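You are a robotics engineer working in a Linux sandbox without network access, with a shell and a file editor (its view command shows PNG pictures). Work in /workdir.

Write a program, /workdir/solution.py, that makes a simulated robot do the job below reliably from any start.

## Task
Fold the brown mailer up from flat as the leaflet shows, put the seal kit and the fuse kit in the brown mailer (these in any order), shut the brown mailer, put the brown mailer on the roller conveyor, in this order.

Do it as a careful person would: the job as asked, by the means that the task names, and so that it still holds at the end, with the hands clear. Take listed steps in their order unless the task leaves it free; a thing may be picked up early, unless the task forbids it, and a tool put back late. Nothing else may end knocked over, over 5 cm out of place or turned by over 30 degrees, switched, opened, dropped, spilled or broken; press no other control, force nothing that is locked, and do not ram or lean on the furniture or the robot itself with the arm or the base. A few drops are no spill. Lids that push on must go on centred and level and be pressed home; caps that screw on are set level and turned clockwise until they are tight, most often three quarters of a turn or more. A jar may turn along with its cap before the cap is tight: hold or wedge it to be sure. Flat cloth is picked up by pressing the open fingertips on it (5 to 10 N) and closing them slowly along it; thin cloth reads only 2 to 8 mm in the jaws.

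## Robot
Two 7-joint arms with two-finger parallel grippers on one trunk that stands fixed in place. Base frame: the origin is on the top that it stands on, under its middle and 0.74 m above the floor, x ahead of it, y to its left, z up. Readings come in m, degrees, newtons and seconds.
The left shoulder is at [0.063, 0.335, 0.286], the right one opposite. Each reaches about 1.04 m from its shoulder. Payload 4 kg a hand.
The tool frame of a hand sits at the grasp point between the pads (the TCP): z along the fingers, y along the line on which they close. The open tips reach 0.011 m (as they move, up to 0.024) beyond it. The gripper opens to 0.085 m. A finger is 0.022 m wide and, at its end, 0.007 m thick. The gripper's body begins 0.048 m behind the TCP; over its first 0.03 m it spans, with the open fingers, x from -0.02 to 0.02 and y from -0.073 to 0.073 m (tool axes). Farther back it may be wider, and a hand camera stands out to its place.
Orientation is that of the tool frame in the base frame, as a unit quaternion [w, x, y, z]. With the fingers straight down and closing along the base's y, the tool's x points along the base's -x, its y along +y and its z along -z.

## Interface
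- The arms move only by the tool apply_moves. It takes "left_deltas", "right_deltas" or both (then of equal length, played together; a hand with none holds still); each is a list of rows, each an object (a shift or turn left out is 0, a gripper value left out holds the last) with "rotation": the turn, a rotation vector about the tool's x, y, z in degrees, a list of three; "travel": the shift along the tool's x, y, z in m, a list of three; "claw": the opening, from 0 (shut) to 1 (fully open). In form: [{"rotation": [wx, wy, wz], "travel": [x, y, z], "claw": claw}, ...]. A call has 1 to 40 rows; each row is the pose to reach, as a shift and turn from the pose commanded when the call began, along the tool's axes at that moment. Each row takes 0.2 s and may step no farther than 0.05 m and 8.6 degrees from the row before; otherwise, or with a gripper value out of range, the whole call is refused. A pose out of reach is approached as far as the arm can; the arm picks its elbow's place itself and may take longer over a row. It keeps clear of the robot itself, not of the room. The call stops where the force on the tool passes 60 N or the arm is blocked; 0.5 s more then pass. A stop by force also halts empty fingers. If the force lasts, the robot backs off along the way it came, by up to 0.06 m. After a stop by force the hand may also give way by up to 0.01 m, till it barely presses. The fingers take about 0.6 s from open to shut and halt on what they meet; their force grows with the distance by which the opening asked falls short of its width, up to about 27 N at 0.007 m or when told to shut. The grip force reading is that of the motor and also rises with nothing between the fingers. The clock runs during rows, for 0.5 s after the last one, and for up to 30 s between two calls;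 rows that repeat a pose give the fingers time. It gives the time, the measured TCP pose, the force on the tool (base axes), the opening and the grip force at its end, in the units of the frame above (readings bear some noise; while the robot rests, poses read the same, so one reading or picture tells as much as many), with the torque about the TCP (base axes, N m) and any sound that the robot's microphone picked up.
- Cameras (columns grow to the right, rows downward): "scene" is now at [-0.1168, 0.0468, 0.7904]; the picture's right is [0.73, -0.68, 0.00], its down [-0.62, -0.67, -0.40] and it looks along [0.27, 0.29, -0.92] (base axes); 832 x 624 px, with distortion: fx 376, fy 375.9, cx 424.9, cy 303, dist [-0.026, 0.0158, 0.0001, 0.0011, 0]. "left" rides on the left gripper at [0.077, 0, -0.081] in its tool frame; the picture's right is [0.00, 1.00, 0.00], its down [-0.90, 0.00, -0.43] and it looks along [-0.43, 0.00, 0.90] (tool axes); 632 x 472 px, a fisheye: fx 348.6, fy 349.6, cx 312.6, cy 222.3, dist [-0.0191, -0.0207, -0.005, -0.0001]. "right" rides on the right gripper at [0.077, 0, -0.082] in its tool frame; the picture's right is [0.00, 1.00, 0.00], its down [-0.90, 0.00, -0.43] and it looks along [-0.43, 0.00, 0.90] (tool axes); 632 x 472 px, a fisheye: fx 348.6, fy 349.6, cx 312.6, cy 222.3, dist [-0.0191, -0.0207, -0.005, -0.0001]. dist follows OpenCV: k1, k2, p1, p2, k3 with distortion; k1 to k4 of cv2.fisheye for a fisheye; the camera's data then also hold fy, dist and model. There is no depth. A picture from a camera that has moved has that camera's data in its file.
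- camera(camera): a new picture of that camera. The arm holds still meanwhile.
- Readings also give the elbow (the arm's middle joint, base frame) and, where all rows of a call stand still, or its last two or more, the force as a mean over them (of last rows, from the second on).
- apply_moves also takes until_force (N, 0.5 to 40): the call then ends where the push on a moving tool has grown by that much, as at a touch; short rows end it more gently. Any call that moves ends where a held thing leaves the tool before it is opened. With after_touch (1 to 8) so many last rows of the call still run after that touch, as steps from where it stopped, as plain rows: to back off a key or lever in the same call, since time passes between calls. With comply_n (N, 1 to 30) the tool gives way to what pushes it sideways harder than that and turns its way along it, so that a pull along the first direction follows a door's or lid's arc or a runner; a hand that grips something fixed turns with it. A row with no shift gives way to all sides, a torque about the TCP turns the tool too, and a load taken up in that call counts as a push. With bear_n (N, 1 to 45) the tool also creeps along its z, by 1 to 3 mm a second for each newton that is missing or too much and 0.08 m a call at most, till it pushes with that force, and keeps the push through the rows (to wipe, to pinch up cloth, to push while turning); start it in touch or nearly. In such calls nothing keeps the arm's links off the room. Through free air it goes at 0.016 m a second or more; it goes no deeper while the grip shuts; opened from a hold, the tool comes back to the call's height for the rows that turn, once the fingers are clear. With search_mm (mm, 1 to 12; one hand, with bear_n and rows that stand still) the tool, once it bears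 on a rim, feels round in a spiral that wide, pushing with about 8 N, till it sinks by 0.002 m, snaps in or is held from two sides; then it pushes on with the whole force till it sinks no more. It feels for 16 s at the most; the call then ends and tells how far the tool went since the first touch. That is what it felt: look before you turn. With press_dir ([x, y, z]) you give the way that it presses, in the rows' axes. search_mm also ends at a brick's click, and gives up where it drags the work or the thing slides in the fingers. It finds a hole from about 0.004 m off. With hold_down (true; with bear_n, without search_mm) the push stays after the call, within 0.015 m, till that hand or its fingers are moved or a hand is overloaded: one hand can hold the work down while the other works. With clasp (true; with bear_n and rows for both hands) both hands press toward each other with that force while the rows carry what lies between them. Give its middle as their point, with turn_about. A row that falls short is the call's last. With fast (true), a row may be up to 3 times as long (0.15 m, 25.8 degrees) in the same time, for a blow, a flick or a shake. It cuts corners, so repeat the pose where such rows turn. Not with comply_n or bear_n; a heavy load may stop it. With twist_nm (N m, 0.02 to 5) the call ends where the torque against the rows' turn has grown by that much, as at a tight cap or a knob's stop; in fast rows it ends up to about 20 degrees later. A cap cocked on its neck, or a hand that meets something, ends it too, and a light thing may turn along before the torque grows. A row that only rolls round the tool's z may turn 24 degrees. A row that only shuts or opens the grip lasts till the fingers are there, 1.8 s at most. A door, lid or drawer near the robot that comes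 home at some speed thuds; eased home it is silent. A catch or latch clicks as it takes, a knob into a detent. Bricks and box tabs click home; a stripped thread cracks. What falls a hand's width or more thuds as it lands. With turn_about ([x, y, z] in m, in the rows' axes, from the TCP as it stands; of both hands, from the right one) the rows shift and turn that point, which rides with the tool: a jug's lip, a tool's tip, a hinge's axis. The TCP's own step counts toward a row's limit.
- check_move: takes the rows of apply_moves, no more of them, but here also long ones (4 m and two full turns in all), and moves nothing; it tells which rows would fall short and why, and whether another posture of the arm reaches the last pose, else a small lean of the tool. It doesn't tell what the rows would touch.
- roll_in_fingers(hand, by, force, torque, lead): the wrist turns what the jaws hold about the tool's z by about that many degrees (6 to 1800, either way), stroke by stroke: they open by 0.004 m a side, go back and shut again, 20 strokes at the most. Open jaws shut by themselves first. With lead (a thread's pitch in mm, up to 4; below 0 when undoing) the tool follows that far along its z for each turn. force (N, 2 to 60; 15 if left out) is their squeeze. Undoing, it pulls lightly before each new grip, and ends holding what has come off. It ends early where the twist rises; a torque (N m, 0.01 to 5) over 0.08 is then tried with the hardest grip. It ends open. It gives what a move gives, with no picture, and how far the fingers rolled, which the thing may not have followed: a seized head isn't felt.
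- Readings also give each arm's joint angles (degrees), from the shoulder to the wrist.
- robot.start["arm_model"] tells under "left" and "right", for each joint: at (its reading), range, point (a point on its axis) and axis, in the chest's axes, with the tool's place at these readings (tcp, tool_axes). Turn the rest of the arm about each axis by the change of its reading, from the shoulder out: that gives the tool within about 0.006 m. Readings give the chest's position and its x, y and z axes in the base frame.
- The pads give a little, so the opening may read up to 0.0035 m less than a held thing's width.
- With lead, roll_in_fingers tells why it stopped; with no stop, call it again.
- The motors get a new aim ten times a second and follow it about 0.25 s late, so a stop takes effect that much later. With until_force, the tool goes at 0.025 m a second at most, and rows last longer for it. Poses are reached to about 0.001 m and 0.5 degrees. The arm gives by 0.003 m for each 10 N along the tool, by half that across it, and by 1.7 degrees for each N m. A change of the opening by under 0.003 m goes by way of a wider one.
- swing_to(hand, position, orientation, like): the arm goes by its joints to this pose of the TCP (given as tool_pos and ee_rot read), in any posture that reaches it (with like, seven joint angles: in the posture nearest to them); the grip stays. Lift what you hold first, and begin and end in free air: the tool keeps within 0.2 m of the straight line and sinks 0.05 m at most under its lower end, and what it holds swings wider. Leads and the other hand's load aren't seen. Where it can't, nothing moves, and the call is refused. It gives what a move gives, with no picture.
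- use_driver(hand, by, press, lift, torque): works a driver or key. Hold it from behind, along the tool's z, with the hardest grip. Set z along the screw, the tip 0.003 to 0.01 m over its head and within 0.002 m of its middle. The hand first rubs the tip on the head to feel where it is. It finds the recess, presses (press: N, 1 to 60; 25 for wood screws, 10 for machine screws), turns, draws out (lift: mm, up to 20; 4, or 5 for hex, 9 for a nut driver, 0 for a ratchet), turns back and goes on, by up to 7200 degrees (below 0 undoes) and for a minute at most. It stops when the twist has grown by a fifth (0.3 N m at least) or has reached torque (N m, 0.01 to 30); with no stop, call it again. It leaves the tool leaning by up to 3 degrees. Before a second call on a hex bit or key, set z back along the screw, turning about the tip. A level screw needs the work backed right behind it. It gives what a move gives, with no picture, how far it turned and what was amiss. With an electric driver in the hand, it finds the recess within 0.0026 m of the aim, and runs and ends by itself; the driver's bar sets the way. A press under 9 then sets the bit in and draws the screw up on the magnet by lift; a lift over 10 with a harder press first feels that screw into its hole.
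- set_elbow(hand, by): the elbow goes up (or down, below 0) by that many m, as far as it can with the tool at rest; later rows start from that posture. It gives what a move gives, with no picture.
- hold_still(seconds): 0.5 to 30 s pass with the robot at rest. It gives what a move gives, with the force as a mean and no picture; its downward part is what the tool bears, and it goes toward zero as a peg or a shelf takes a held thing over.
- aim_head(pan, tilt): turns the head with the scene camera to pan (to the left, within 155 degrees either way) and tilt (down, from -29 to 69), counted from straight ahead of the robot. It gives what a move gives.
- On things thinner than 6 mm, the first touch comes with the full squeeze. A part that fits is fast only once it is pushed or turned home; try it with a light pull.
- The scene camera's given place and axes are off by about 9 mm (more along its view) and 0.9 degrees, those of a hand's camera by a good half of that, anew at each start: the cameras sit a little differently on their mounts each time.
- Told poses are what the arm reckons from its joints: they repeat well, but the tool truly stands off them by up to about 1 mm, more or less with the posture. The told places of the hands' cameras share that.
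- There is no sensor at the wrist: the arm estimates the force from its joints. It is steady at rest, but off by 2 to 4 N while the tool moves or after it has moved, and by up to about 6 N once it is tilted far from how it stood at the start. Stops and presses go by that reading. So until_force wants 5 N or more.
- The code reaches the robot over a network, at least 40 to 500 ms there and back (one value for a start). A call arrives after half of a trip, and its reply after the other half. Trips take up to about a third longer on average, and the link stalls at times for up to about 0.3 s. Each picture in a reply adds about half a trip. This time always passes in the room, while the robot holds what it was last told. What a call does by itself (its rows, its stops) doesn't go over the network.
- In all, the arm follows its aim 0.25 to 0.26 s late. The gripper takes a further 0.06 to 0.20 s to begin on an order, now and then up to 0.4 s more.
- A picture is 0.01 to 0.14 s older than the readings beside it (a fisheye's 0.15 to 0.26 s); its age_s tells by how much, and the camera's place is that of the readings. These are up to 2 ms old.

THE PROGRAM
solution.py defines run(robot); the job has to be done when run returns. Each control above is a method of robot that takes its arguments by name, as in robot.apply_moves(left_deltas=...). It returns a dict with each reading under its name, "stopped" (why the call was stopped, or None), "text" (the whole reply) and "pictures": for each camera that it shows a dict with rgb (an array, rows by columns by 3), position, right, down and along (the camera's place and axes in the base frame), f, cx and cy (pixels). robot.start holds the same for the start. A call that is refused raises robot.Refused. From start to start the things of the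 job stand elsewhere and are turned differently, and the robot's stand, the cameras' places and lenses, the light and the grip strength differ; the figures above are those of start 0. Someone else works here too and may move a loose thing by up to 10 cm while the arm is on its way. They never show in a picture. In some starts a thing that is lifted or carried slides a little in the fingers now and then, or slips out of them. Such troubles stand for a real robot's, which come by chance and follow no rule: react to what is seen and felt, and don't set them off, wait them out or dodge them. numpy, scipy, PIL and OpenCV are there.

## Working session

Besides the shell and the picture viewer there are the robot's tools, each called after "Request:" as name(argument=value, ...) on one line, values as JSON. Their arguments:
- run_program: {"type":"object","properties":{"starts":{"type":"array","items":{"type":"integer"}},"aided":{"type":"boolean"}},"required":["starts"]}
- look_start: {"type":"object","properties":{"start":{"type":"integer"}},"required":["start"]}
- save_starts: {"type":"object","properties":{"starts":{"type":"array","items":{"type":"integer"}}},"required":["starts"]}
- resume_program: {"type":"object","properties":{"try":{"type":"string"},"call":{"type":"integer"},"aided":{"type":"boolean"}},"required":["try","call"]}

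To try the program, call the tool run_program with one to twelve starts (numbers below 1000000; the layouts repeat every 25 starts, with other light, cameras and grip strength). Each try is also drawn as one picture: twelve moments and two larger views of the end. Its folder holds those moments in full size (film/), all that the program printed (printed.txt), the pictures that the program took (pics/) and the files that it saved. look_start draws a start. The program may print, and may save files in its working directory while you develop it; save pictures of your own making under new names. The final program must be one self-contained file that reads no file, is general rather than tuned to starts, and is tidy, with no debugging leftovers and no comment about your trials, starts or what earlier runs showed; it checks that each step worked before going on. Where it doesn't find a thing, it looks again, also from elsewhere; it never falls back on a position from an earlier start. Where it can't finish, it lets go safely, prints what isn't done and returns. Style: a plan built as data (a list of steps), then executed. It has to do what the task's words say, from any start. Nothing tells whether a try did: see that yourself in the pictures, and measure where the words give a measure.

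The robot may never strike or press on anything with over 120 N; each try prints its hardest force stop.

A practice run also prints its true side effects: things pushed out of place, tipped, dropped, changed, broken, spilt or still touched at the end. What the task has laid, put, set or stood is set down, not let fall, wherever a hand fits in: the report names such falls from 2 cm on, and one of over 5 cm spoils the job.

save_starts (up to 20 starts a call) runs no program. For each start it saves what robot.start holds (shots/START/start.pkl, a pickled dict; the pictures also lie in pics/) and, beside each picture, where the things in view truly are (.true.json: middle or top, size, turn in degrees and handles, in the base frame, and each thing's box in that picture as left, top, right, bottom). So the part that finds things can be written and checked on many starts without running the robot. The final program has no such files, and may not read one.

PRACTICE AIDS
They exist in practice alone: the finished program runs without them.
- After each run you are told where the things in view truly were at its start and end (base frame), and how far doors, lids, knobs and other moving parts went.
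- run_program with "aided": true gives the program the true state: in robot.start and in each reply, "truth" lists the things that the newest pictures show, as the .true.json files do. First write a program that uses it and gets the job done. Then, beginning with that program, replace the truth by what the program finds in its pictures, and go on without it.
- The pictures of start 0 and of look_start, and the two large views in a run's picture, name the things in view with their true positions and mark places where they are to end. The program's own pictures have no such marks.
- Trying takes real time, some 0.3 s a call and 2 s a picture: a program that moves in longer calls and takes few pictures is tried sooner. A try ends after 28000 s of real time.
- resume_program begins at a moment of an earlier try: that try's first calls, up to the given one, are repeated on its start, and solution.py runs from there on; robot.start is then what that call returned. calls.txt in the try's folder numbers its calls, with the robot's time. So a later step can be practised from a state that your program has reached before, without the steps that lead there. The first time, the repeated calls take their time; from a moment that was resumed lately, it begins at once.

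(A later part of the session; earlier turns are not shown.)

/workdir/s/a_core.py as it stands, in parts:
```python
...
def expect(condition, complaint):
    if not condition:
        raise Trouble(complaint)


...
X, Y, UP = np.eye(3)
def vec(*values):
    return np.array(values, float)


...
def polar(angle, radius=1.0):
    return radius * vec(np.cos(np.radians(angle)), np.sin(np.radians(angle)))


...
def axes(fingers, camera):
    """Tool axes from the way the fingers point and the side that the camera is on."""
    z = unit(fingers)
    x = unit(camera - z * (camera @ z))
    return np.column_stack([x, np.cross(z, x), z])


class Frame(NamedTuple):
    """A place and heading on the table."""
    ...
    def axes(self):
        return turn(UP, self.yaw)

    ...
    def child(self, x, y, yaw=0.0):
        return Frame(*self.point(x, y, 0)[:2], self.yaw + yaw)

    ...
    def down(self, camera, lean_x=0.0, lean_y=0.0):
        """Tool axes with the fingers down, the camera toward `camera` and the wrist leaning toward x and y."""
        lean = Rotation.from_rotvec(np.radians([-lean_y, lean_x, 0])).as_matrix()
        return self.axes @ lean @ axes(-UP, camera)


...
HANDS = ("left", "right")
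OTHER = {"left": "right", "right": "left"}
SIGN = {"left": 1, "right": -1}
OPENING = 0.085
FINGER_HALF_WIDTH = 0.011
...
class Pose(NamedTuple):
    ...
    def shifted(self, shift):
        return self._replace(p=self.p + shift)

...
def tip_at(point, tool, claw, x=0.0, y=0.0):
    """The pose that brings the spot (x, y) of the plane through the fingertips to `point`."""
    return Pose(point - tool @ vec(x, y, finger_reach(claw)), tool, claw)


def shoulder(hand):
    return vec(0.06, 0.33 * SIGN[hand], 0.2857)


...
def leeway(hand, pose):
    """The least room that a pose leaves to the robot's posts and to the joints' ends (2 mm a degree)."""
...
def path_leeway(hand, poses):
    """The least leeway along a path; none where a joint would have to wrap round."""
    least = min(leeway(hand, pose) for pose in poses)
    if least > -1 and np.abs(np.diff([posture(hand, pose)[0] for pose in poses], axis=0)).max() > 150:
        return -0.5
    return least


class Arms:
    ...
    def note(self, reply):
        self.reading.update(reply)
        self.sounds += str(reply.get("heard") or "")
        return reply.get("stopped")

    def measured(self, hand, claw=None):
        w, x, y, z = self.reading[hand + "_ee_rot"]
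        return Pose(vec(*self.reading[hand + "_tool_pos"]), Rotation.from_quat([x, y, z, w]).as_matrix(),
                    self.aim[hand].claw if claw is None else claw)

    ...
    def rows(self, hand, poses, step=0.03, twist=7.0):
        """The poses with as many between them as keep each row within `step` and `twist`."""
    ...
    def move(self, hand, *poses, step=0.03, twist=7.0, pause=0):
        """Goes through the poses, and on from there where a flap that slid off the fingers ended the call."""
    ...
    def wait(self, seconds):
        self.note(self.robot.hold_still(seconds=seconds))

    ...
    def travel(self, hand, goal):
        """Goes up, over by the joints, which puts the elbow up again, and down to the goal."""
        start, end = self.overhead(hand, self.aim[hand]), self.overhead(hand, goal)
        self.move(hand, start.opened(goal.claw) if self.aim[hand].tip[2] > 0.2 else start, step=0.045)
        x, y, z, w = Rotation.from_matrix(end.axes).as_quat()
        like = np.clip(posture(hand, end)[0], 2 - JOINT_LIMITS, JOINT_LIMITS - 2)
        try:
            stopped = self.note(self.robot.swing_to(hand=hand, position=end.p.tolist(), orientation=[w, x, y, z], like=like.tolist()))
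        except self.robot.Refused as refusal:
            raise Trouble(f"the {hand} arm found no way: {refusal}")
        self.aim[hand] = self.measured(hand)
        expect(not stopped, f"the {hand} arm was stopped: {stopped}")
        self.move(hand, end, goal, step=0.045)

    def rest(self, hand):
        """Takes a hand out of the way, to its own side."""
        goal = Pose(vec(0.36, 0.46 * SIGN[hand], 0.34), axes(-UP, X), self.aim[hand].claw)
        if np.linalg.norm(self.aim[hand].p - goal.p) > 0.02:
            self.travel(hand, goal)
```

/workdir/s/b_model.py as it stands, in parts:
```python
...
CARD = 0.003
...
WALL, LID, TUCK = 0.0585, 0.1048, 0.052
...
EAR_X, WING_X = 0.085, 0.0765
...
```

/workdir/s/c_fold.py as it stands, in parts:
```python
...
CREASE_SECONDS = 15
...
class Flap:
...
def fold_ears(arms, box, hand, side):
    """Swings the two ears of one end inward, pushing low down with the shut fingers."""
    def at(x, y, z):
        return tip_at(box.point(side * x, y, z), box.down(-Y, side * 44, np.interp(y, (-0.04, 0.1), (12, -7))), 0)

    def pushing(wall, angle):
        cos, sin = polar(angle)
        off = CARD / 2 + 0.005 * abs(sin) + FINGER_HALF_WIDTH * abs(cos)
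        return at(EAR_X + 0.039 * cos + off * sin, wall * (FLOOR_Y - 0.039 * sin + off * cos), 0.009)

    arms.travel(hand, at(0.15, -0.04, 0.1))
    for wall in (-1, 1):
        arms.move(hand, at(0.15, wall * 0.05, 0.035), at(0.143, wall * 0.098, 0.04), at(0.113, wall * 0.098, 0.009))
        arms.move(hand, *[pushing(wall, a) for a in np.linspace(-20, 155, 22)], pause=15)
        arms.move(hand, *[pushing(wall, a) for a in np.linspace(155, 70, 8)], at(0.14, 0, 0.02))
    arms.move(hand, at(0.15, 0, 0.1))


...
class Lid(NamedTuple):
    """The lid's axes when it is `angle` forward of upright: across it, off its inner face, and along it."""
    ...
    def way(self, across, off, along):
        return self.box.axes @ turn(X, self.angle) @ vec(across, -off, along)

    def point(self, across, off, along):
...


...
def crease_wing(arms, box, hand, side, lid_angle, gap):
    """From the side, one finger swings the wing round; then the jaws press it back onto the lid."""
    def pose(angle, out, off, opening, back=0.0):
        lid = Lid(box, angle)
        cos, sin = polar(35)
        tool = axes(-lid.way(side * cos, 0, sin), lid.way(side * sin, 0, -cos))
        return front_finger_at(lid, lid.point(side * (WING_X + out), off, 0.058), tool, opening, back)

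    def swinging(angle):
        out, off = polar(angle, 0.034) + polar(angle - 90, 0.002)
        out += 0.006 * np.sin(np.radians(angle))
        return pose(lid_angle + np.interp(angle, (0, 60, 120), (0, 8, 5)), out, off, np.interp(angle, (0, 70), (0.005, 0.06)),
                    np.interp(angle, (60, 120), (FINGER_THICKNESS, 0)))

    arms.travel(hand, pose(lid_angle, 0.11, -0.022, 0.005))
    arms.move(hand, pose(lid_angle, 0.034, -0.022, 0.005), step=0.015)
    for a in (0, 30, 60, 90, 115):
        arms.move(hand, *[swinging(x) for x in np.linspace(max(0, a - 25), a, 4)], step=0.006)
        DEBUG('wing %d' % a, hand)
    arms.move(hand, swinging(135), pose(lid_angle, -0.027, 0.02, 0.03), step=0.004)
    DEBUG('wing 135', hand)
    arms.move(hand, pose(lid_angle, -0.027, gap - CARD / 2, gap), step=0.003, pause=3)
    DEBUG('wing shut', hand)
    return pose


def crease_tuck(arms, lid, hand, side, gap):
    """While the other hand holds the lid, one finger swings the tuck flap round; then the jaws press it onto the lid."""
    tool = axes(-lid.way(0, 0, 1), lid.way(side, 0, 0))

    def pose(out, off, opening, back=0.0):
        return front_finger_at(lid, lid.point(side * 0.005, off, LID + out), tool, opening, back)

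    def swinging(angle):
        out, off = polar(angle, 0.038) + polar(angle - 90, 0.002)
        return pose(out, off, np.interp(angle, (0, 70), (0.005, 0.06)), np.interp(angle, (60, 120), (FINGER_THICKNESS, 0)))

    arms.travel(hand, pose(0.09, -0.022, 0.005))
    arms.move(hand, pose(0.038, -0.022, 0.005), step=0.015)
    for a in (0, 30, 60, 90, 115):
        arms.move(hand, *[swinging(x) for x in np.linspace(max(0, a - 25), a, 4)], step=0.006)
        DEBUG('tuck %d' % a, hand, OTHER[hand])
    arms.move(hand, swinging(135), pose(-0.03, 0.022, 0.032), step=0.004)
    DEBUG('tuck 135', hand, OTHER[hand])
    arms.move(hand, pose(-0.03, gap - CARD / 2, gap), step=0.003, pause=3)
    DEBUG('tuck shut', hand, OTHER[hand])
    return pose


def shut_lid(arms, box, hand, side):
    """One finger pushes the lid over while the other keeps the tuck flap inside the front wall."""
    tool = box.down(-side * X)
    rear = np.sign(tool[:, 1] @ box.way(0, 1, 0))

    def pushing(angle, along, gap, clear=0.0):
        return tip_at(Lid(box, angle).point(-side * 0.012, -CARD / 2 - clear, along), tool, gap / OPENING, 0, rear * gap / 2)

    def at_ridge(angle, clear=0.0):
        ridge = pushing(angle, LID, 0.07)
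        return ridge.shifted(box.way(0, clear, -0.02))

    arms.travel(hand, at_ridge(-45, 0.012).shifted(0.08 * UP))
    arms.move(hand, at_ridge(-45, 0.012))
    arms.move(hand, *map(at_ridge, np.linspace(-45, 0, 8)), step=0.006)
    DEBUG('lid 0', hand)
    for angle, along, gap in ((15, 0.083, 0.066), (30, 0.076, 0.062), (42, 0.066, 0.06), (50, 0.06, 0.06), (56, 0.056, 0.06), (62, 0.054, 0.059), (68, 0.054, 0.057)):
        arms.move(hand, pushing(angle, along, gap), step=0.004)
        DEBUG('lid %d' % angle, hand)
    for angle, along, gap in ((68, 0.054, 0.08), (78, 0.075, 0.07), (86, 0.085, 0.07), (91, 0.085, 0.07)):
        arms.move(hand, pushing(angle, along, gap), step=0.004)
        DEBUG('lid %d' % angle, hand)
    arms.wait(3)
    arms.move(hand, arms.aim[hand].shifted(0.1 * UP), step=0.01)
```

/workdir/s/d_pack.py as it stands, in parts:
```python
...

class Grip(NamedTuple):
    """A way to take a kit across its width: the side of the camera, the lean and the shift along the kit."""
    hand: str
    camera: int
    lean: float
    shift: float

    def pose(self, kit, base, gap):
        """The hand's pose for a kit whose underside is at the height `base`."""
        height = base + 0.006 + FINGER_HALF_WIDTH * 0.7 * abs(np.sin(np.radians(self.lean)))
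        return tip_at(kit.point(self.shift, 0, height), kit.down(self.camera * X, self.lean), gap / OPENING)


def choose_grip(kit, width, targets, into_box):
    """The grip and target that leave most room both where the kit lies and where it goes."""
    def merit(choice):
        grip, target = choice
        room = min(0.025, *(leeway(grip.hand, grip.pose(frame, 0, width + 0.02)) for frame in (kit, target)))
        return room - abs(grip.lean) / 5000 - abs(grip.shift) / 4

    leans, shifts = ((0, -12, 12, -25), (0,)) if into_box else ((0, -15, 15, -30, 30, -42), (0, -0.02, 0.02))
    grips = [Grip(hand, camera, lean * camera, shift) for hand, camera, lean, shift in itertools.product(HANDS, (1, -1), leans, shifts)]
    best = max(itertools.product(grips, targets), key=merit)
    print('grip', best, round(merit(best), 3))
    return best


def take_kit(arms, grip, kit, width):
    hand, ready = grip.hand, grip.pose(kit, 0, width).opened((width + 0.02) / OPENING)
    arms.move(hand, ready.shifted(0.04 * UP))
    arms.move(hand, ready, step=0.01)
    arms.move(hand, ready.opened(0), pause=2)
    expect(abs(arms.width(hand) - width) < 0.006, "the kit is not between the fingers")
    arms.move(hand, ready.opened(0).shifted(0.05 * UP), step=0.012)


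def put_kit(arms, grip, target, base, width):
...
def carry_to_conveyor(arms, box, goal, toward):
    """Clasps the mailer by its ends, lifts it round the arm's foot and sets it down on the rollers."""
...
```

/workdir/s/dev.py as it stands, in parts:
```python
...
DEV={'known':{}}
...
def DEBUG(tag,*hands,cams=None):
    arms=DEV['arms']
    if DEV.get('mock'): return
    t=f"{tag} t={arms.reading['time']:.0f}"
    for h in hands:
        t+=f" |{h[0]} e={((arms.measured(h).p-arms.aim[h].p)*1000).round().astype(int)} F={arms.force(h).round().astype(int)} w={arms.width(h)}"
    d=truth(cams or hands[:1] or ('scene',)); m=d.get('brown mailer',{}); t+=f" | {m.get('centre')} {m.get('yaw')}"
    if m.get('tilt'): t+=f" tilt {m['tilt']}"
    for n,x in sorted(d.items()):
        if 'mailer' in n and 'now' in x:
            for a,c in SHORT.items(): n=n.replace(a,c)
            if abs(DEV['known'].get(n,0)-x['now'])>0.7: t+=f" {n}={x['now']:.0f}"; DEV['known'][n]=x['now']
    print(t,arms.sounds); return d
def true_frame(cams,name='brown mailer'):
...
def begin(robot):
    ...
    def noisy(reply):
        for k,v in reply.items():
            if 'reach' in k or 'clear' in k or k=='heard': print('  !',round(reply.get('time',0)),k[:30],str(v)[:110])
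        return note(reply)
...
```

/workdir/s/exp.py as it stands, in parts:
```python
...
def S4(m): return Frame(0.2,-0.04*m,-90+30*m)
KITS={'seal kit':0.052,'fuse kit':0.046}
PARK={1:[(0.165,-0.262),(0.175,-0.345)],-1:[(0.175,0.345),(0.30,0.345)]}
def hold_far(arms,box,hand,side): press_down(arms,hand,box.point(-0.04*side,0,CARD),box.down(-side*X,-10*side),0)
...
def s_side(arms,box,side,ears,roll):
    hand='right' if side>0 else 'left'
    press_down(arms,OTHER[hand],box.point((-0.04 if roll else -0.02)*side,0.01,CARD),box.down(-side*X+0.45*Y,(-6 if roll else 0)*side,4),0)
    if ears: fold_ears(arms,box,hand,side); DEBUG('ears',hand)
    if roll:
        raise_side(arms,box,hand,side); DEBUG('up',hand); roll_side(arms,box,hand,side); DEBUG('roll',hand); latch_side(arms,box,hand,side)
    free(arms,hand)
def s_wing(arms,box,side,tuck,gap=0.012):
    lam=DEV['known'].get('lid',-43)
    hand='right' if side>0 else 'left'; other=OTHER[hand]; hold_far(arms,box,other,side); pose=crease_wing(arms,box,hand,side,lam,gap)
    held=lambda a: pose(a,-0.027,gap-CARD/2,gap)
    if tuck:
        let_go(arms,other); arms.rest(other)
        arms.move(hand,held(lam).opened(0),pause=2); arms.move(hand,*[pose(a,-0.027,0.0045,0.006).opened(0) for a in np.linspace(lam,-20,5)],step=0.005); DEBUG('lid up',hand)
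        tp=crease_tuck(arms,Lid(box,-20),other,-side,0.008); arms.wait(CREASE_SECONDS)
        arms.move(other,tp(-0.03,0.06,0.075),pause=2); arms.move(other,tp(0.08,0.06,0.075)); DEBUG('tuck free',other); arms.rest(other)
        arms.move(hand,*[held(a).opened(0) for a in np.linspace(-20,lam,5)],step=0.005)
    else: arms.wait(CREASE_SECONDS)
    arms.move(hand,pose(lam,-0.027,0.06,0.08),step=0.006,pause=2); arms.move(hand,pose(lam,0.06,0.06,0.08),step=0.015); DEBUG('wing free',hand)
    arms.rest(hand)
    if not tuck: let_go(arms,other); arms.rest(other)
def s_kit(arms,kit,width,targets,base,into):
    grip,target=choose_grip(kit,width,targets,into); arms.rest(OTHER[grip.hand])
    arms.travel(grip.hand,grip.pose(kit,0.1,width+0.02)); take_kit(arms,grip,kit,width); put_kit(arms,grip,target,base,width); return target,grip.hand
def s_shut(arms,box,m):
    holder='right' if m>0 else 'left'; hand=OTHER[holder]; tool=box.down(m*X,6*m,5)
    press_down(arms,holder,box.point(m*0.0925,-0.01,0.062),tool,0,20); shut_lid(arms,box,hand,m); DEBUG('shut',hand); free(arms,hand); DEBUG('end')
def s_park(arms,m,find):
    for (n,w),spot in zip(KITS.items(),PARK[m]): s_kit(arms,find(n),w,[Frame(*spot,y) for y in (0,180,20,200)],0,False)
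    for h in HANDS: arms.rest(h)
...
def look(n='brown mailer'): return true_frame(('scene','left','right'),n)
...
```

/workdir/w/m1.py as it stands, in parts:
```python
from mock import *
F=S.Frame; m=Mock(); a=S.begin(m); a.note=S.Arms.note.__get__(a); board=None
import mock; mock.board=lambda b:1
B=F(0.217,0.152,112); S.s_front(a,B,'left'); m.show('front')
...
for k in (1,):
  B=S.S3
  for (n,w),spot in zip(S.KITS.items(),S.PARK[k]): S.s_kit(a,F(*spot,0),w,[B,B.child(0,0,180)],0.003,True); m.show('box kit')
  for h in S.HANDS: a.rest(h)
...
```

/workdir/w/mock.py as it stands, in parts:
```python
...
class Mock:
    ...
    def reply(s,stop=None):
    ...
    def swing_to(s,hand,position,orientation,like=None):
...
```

View /workdir/w/a.png

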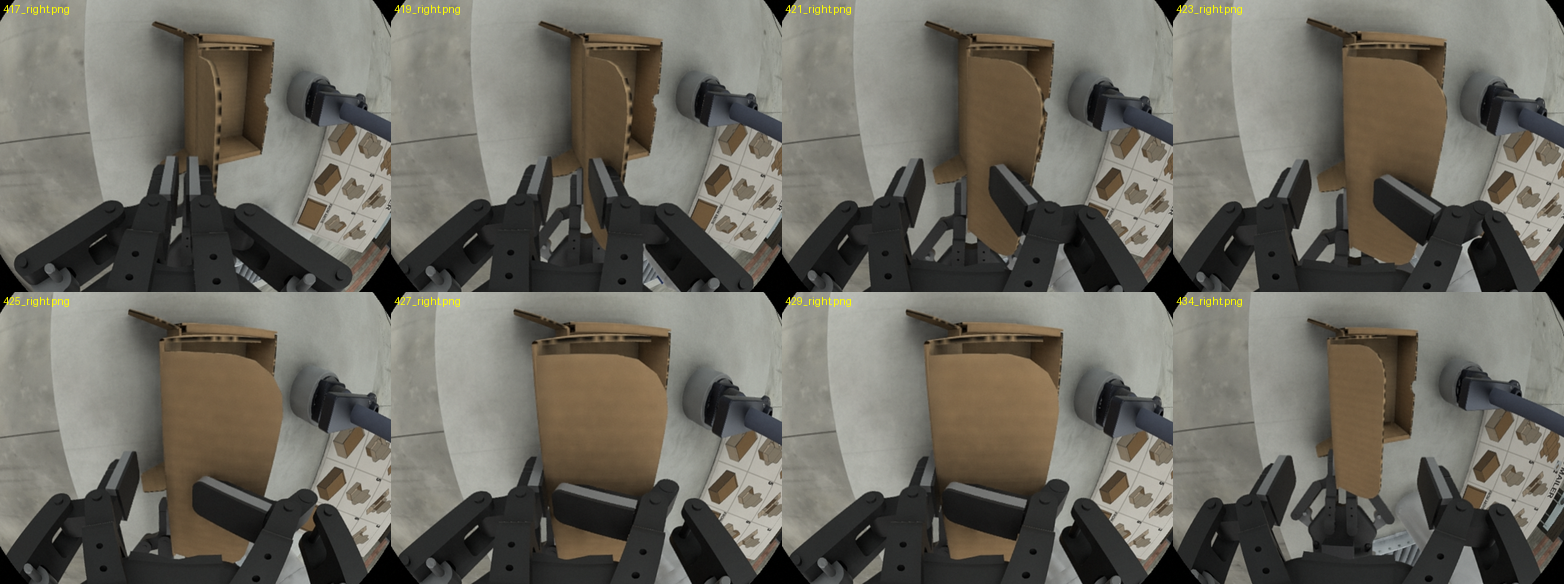

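```bash
cd /workdir
python3 - <<'E'
s=open('s/c_fold.py').read()
s=s.replace("np.interp(y, (-0.04, 0.1), (12, -7))","np.interp(y, (-0.06, 0.02), (10, 0))")
s=s.replace("at(0.15, wall * 0.05, 0.035), at(0.143, wall * 0.098, 0.04), at(0.113, wall * 0.098, 0.009))","at(0.152, wall * 0.06, 0.02), at(0.15, wall * 0.106, 0.015), at(0.117, wall * 0.106, 0.009))")
s=s.replace("lid.point(side * (WING_X + out), off, 0.058)","lid.point(side * (WING_X + out), off, 0.052)")
s=s.replace("""    arms.travel(hand, pose(lid_angle, 0.11, -0.022, 0.005))
    arms.move(hand, pose(lid_angle, 0.034, -0.022, 0.005), step=0.015)
    for a in (0, 30, 60, 90, 115):
        arms.move(hand, *[swinging(x) for x in np.linspace(max(0, a - 25), a, 4)], step=0.006)
        DEBUG('wing %d' % a, hand)
    arms.move(hand, swinging(135), pose(lid_angle, -0.027, 0.02, 0.03), step=0.004)
    DEBUG('wing 135', hand)
""","""    arms.travel(hand, pose(lid_angle, 0.11, -0.028, 0.005))
    arms.move(hand, pose(lid_angle, 0.034, -0.028, 0.005), step=0.015)
    DEBUG('wing ready', hand)
    arms.move(hand, *map(swinging, np.linspace(0, 135, 20)), pose(lid_angle, -0.027, 0.02, 0.03), step=0.005)
""")
i=s.index('def crease_tuck'); j=s.index('def shut_lid')
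s=s[:i]+'''def crease_tuck(arms, lid, hand):
    """While the other hand holds the lid, the shut fingers swing the tuck flap round and press it toward the lid."""
    tool = axes(-lid.way(0, 0, 1), -lid.way(0, 1, 0))

    def swinging(angle, radius=0.038):
        out, off = polar(angle, radius) + polar(angle - 90, CARD / 2)
        return tip_at(lid.point(0, off, LID + out), tool, 0, np.interp(angle, (70, 110), (-FINGER_HALF_WIDTH, FINGER_HALF_WIDTH)))

    arms.travel(hand, swinging(-15, 0.09))
    arms.move(hand, swinging(-25), step=0.015)
    for a in (40, 90, 130, 172):
        arms.move(hand, *map(swinging, np.linspace(a - 35, a, 6)), step=0.005)
        DEBUG('tuck %d' % a, hand, OTHER[hand])
    arms.wait(CREASE_SECONDS)
    arms.move(hand, *map(swinging, np.linspace(165, 70, 8)), swinging(40, 0.09))


def shut_lid(arms, box, hand, side):
    """One finger pushes the lid over while the other keeps the tuck flap inside the front wall."""
    tool = box.down(-side * X)
    rear = np.sign(tool[:, 1] @ box.way(0, 1, 0))

    def pushing(angle, along, gap):
        return tip_at(Lid(box, angle).point(-side * 0.012, -CARD / 2, along), tool, gap / OPENING, 0, rear * gap / 2)

    def at_ridge(angle, clear=0.0):
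        return pushing(angle, LID, 0.075).shifted(box.way(0, clear, -0.018))

    def tucking(angle, along, tuck):
        drop, run = polar(angle, LID - along)
        return pushing(angle, along, run + drop * np.tan(np.radians(180 - angle - tuck)) + CARD)

    arms.travel(hand, at_ridge(-42, 0.012).shifted(0.08 * UP))
    arms.move(hand, at_ridge(-42, 0.012))
    arms.move(hand, *map(at_ridge, np.linspace(-42, 0, 8)), step=0.006)
    DEBUG('lid 0', hand)
    for angle, along, gap in ((15, 0.082, 0.075), (30, 0.072, 0.078), (42, 0.06, 0.08), (50, 0.05, 0.08)):
        arms.move(hand, pushing(angle, along, gap), step=0.004)
    DEBUG('lid 50', hand)
    for angle, tuck in ((50, 112), (56, 112), (62, 110), (68, 106)):
        arms.move(hand, tucking(angle, 0.05, tuck), step=0.003, pause=2)
        DEBUG('lid %d' % angle, hand, OTHER[hand])
    for angle, along, gap in ((68, 0.05, 0.075), (78, 0.062, 0.07), (86, 0.07, 0.062), (92, 0.07, 0.062)):
        arms.move(hand, pushing(angle, along, gap), step=0.004, pause=1)
        DEBUG('lid %d' % angle, hand, OTHER[hand])
    arms.wait(5)
    arms.move(hand, arms.aim[hand].shifted(0.08 * UP), step=0.01)
    DEBUG('lid free', hand)
    arms.move(hand, tip_at(box.point(-side * 0.012, -0.038, 0.13), tool, 0), pause=2)
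    arms.move(hand, tip_at(box.point(-side * 0.012, -0.038, 0.055), tool, 0), step=0.004, pause=5)
    DEBUG('lid pressed', hand, OTHER[hand])
    arms.move(hand, arms.aim[hand].shifted(0.08 * UP), step=0.01)
'''
open('s/c_fold.py','w').write(s)

s=open('s/d_pack.py').read()
i=s.index('class Grip'); j=s.index('def take_kit')
s=s[:i]+'''class Grip(NamedTuple):
    """A way to take a kit across its width, with the camera toward its x: the lean and the shift along the kit."""
    hand: str
    lean: float
    shift: float

    def pose(self, kit, base, gap):
        """The hand's pose for a kit whose underside is at the height `base`."""
        height = base + 0.007 + FINGER_HALF_WIDTH * 0.6 * abs(np.sin(np.radians(self.lean)))
        return tip_at(kit.point(self.shift, 0, height), kit.down(X, self.lean), gap / OPENING)


def choose_grip(kit, width, targets, leans, shifts):
    """The grip, the kit's heading and the target that leave most room both where the kit lies and where it goes."""
    def merit(choice):
        grip, *frames = choice
        room = min(0.025, *(leeway(grip.hand, grip.pose(frame, 0, width + 0.02)) for frame in frames))
        return room - abs(grip.lean) / 5000 - abs(grip.shift) / 4

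    grips = [Grip(*choice) for choice in itertools.product(HANDS, leans, shifts)]
    best = max(itertools.product(grips, (kit, kit.child(0, 0, 180)), targets), key=merit)
    print('grip', best[0], round(merit(best), 3))
    return best


'''+s[j:]
open('s/d_pack.py','w').write(s)

s=open('s/a_core.py').read()
old=s[s.index("        try:\n            stopped = self.note(self.robot.swing_to"):s.index("        self.move(hand, end, goal, step=0.045)")]
s=s.replace(old,'''        try:
            stopped = self.note(self.robot.swing_to(hand=hand, position=end.p.tolist(), orientation=[w, x, y, z], like=like.tolist()))
            self.aim[hand] = self.measured(hand)
            expect(not stopped, f"the {hand} arm was stopped: {stopped}")
        except self.robot.Refused:
            print('swing refused', hand, end.p)
            expect(path_leeway(hand, [self.aim[hand]] + self.rows(hand, [end])) > 0, f"the {hand} arm found no way")
''')
s=s.replace('''    def rest(self, hand):
        """Takes a hand out of the way, to its own side."""
        goal = Pose(vec(0.36, 0.46 * SIGN[hand], 0.34), axes(-UP, X), self.aim[hand].claw)''','''    def rest(self, hand, heading=25):
        """Takes a hand out of the way, with its arm turned by `heading` to its own side."""
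        out = Frame(*shoulder(hand)[:2], heading * SIGN[hand])
        goal = Pose(out.point(0.34, 0, 0.34), out.down(X), self.aim[hand].claw)''')
open('s/a_core.py','w').write(s)

s=open('s/exp.py').read()
s=s.replace("KITS={'seal kit':0.052,'fuse kit':0.046}","KITS={'fuse kit':0.046,'seal kit':0.052}").replace("(0.175,-0.345)","(0.175,-0.34)")
s=s.replace("lam=DEV['known'].get('lid',-43)","DEBUG('w'); lam=DEV['known'].get('lid',-43)+DEV['known'].get('B',88)-90")
s=s.replace("""tp=crease_tuck(arms,Lid(box,-20),other,-side,0.008); arms.wait(CREASE_SECONDS)
        arms.move(other,tp(-0.03,0.06,0.075),pause=2); arms.move(other,tp(0.08,0.06,0.075)); DEBUG""","""crease_tuck(arms,Lid(box,-20),other); DEBUG""")
i=s.index('def s_kit'); j=s.index('def s_shut')
s=s[:i]+'''def s_kit(arms,kit,width,targets,base,into):
    grip,kit,target=choose_grip(kit,width,targets,*(((0,),(0,)) if into else ((0,-15,15,-30,30,-42),(0,-0.02,0.02)))); arms.rest(OTHER[grip.hand],75)
    arms.travel(grip.hand,grip.pose(kit,0.1,width+0.02)); take_kit(arms,grip,kit,width); put_kit(arms,grip,target,base,width); return target,grip.hand
'''+s[j:]
s=s.replace("""    for (n,w),spot in zip(KITS.items(),PARK[m]): s_kit(arms,find(n),w,[Frame(*spot,y) for y in (0,180,20,200)],0,False)""","""    order=sorted(KITS,key=lambda n:find(n).y*m)
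    for n,spot in zip(order,PARK[m][::-1]): s_kit(arms,find(n),KITS[n],[Frame(*spot,y) for y in (0,180)],0,False)""")
s+='''    finish(arms,m,conv)
def finish(arms,m,conv):
    box=look(); s_kit(arms,look('fuse kit'),0.046,[box.child(0,0.002,-90)],0.003,True)
    s_kit(arms,look('seal kit'),0.052,[box.child(0,0,0),box.child(0,0,180)],0.02,True)
    for h in HANDS: arms.rest(h)
    d=DEBUG('kits'); print([(n,d[n]['centre'],d[n]['yaw']) for n in KITS if n in d])
    s_shut(arms,look(),m)
    carry_to_conveyor(arms,look(),Frame(min(conv[0]+0.14,0.18),conv[1],-90),m)
    for h in HANDS: arms.rest(h)
    DEBUG('done',cams=('scene','left'))
'''
open('s/exp.py','w').write(s)
s=open('s/dev.py').read()
s=s.replace("    print(t,arms.sounds); return d","    print(t.replace(', 0.002]',']').replace('wallt','t')); return d").replace("str(v)[:110])","str(v)[:110],reply.get('stopped') or '')")
open('s/dev.py','w').write(s)
s=open('w/m1.py').read()
s=s.replace("S.s_kit(a,F(*spot,0),w,[B,B.child(0,0,180)],0.003,True)","S.s_kit(a,F(*spot,0),w,[B,B.child(0,0,180)] if w>0.05 else [B.child(0,0,-90)],0.003,True)")
open('w/m1.py','w').write(s)
E
sed -i 's/-side\*X+0.45\*Y/-side*X-0.75*Y/' s/exp.py; w/mk; cd w; python3 m1.py | grep -v -e put: 
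```

```text
front        t=  61 arms=6 l.J4=11 r.post=32
slide        t=  86 r.post=31
back         t= 162 arms=26 r.J4=4 r.post=32
sl-134       t= 182 l.post=15
sl-46        t= 203 l.post=15
sl-90        t= 219 
ears+        t= 274 arms=34 l.post=31
roll+        t= 350 arms=9 l.J4=6 l.post=27
side-        t= 454 arms=9 r.J4=6 r.post=27
wing+        t= 511 l.J4=6
wing-        t= 590 l.J4=6 r.J4=6
grip Grip(hand='left', lean=0, shift=0) 0.025
box kit      t= 616 arms=34 l.post=28
grip Grip(hand='left', lean=0, shift=0) 0.011
box kit      t= 639 arms=17 l.post=7
shut         t= 710 arms=11 l.J7=11 l.post=25 r.J4=6
carry        t= 747 r.J4=2 r.post=12
carry        t= 795 r.J4=2
```

```bash
cd /workdir; ls; ls s w; wc -l s/*.py solution.py
```

```text
__pycache__
pics
runs
s
shots
solution.py
start0
w
s:
a_core.py
b_model.py
c_fold.py
d_pack.py
dev.py
exp.py

w:
a.png
cam.py
e1.py
exp_main.py
exp_views.py
geo.py
kin.py
leaf.png
lib.py
m1.py
m2.py
m3.py
m4.py
m5.py
m6.py
mk
mock.py
o.py
outline.py
ph.py
sheet.py
sheet0.png
sheet1.png
sheet2.png
sheet3.png
sheet4.png
t.py
t2.py
  314 s/a_core.py
   10 s/b_model.py
  330 s/c_fold.py
   96 s/d_pack.py
   38 s/dev.py
   69 s/exp.py
  857 solution.py
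 1714 total
```

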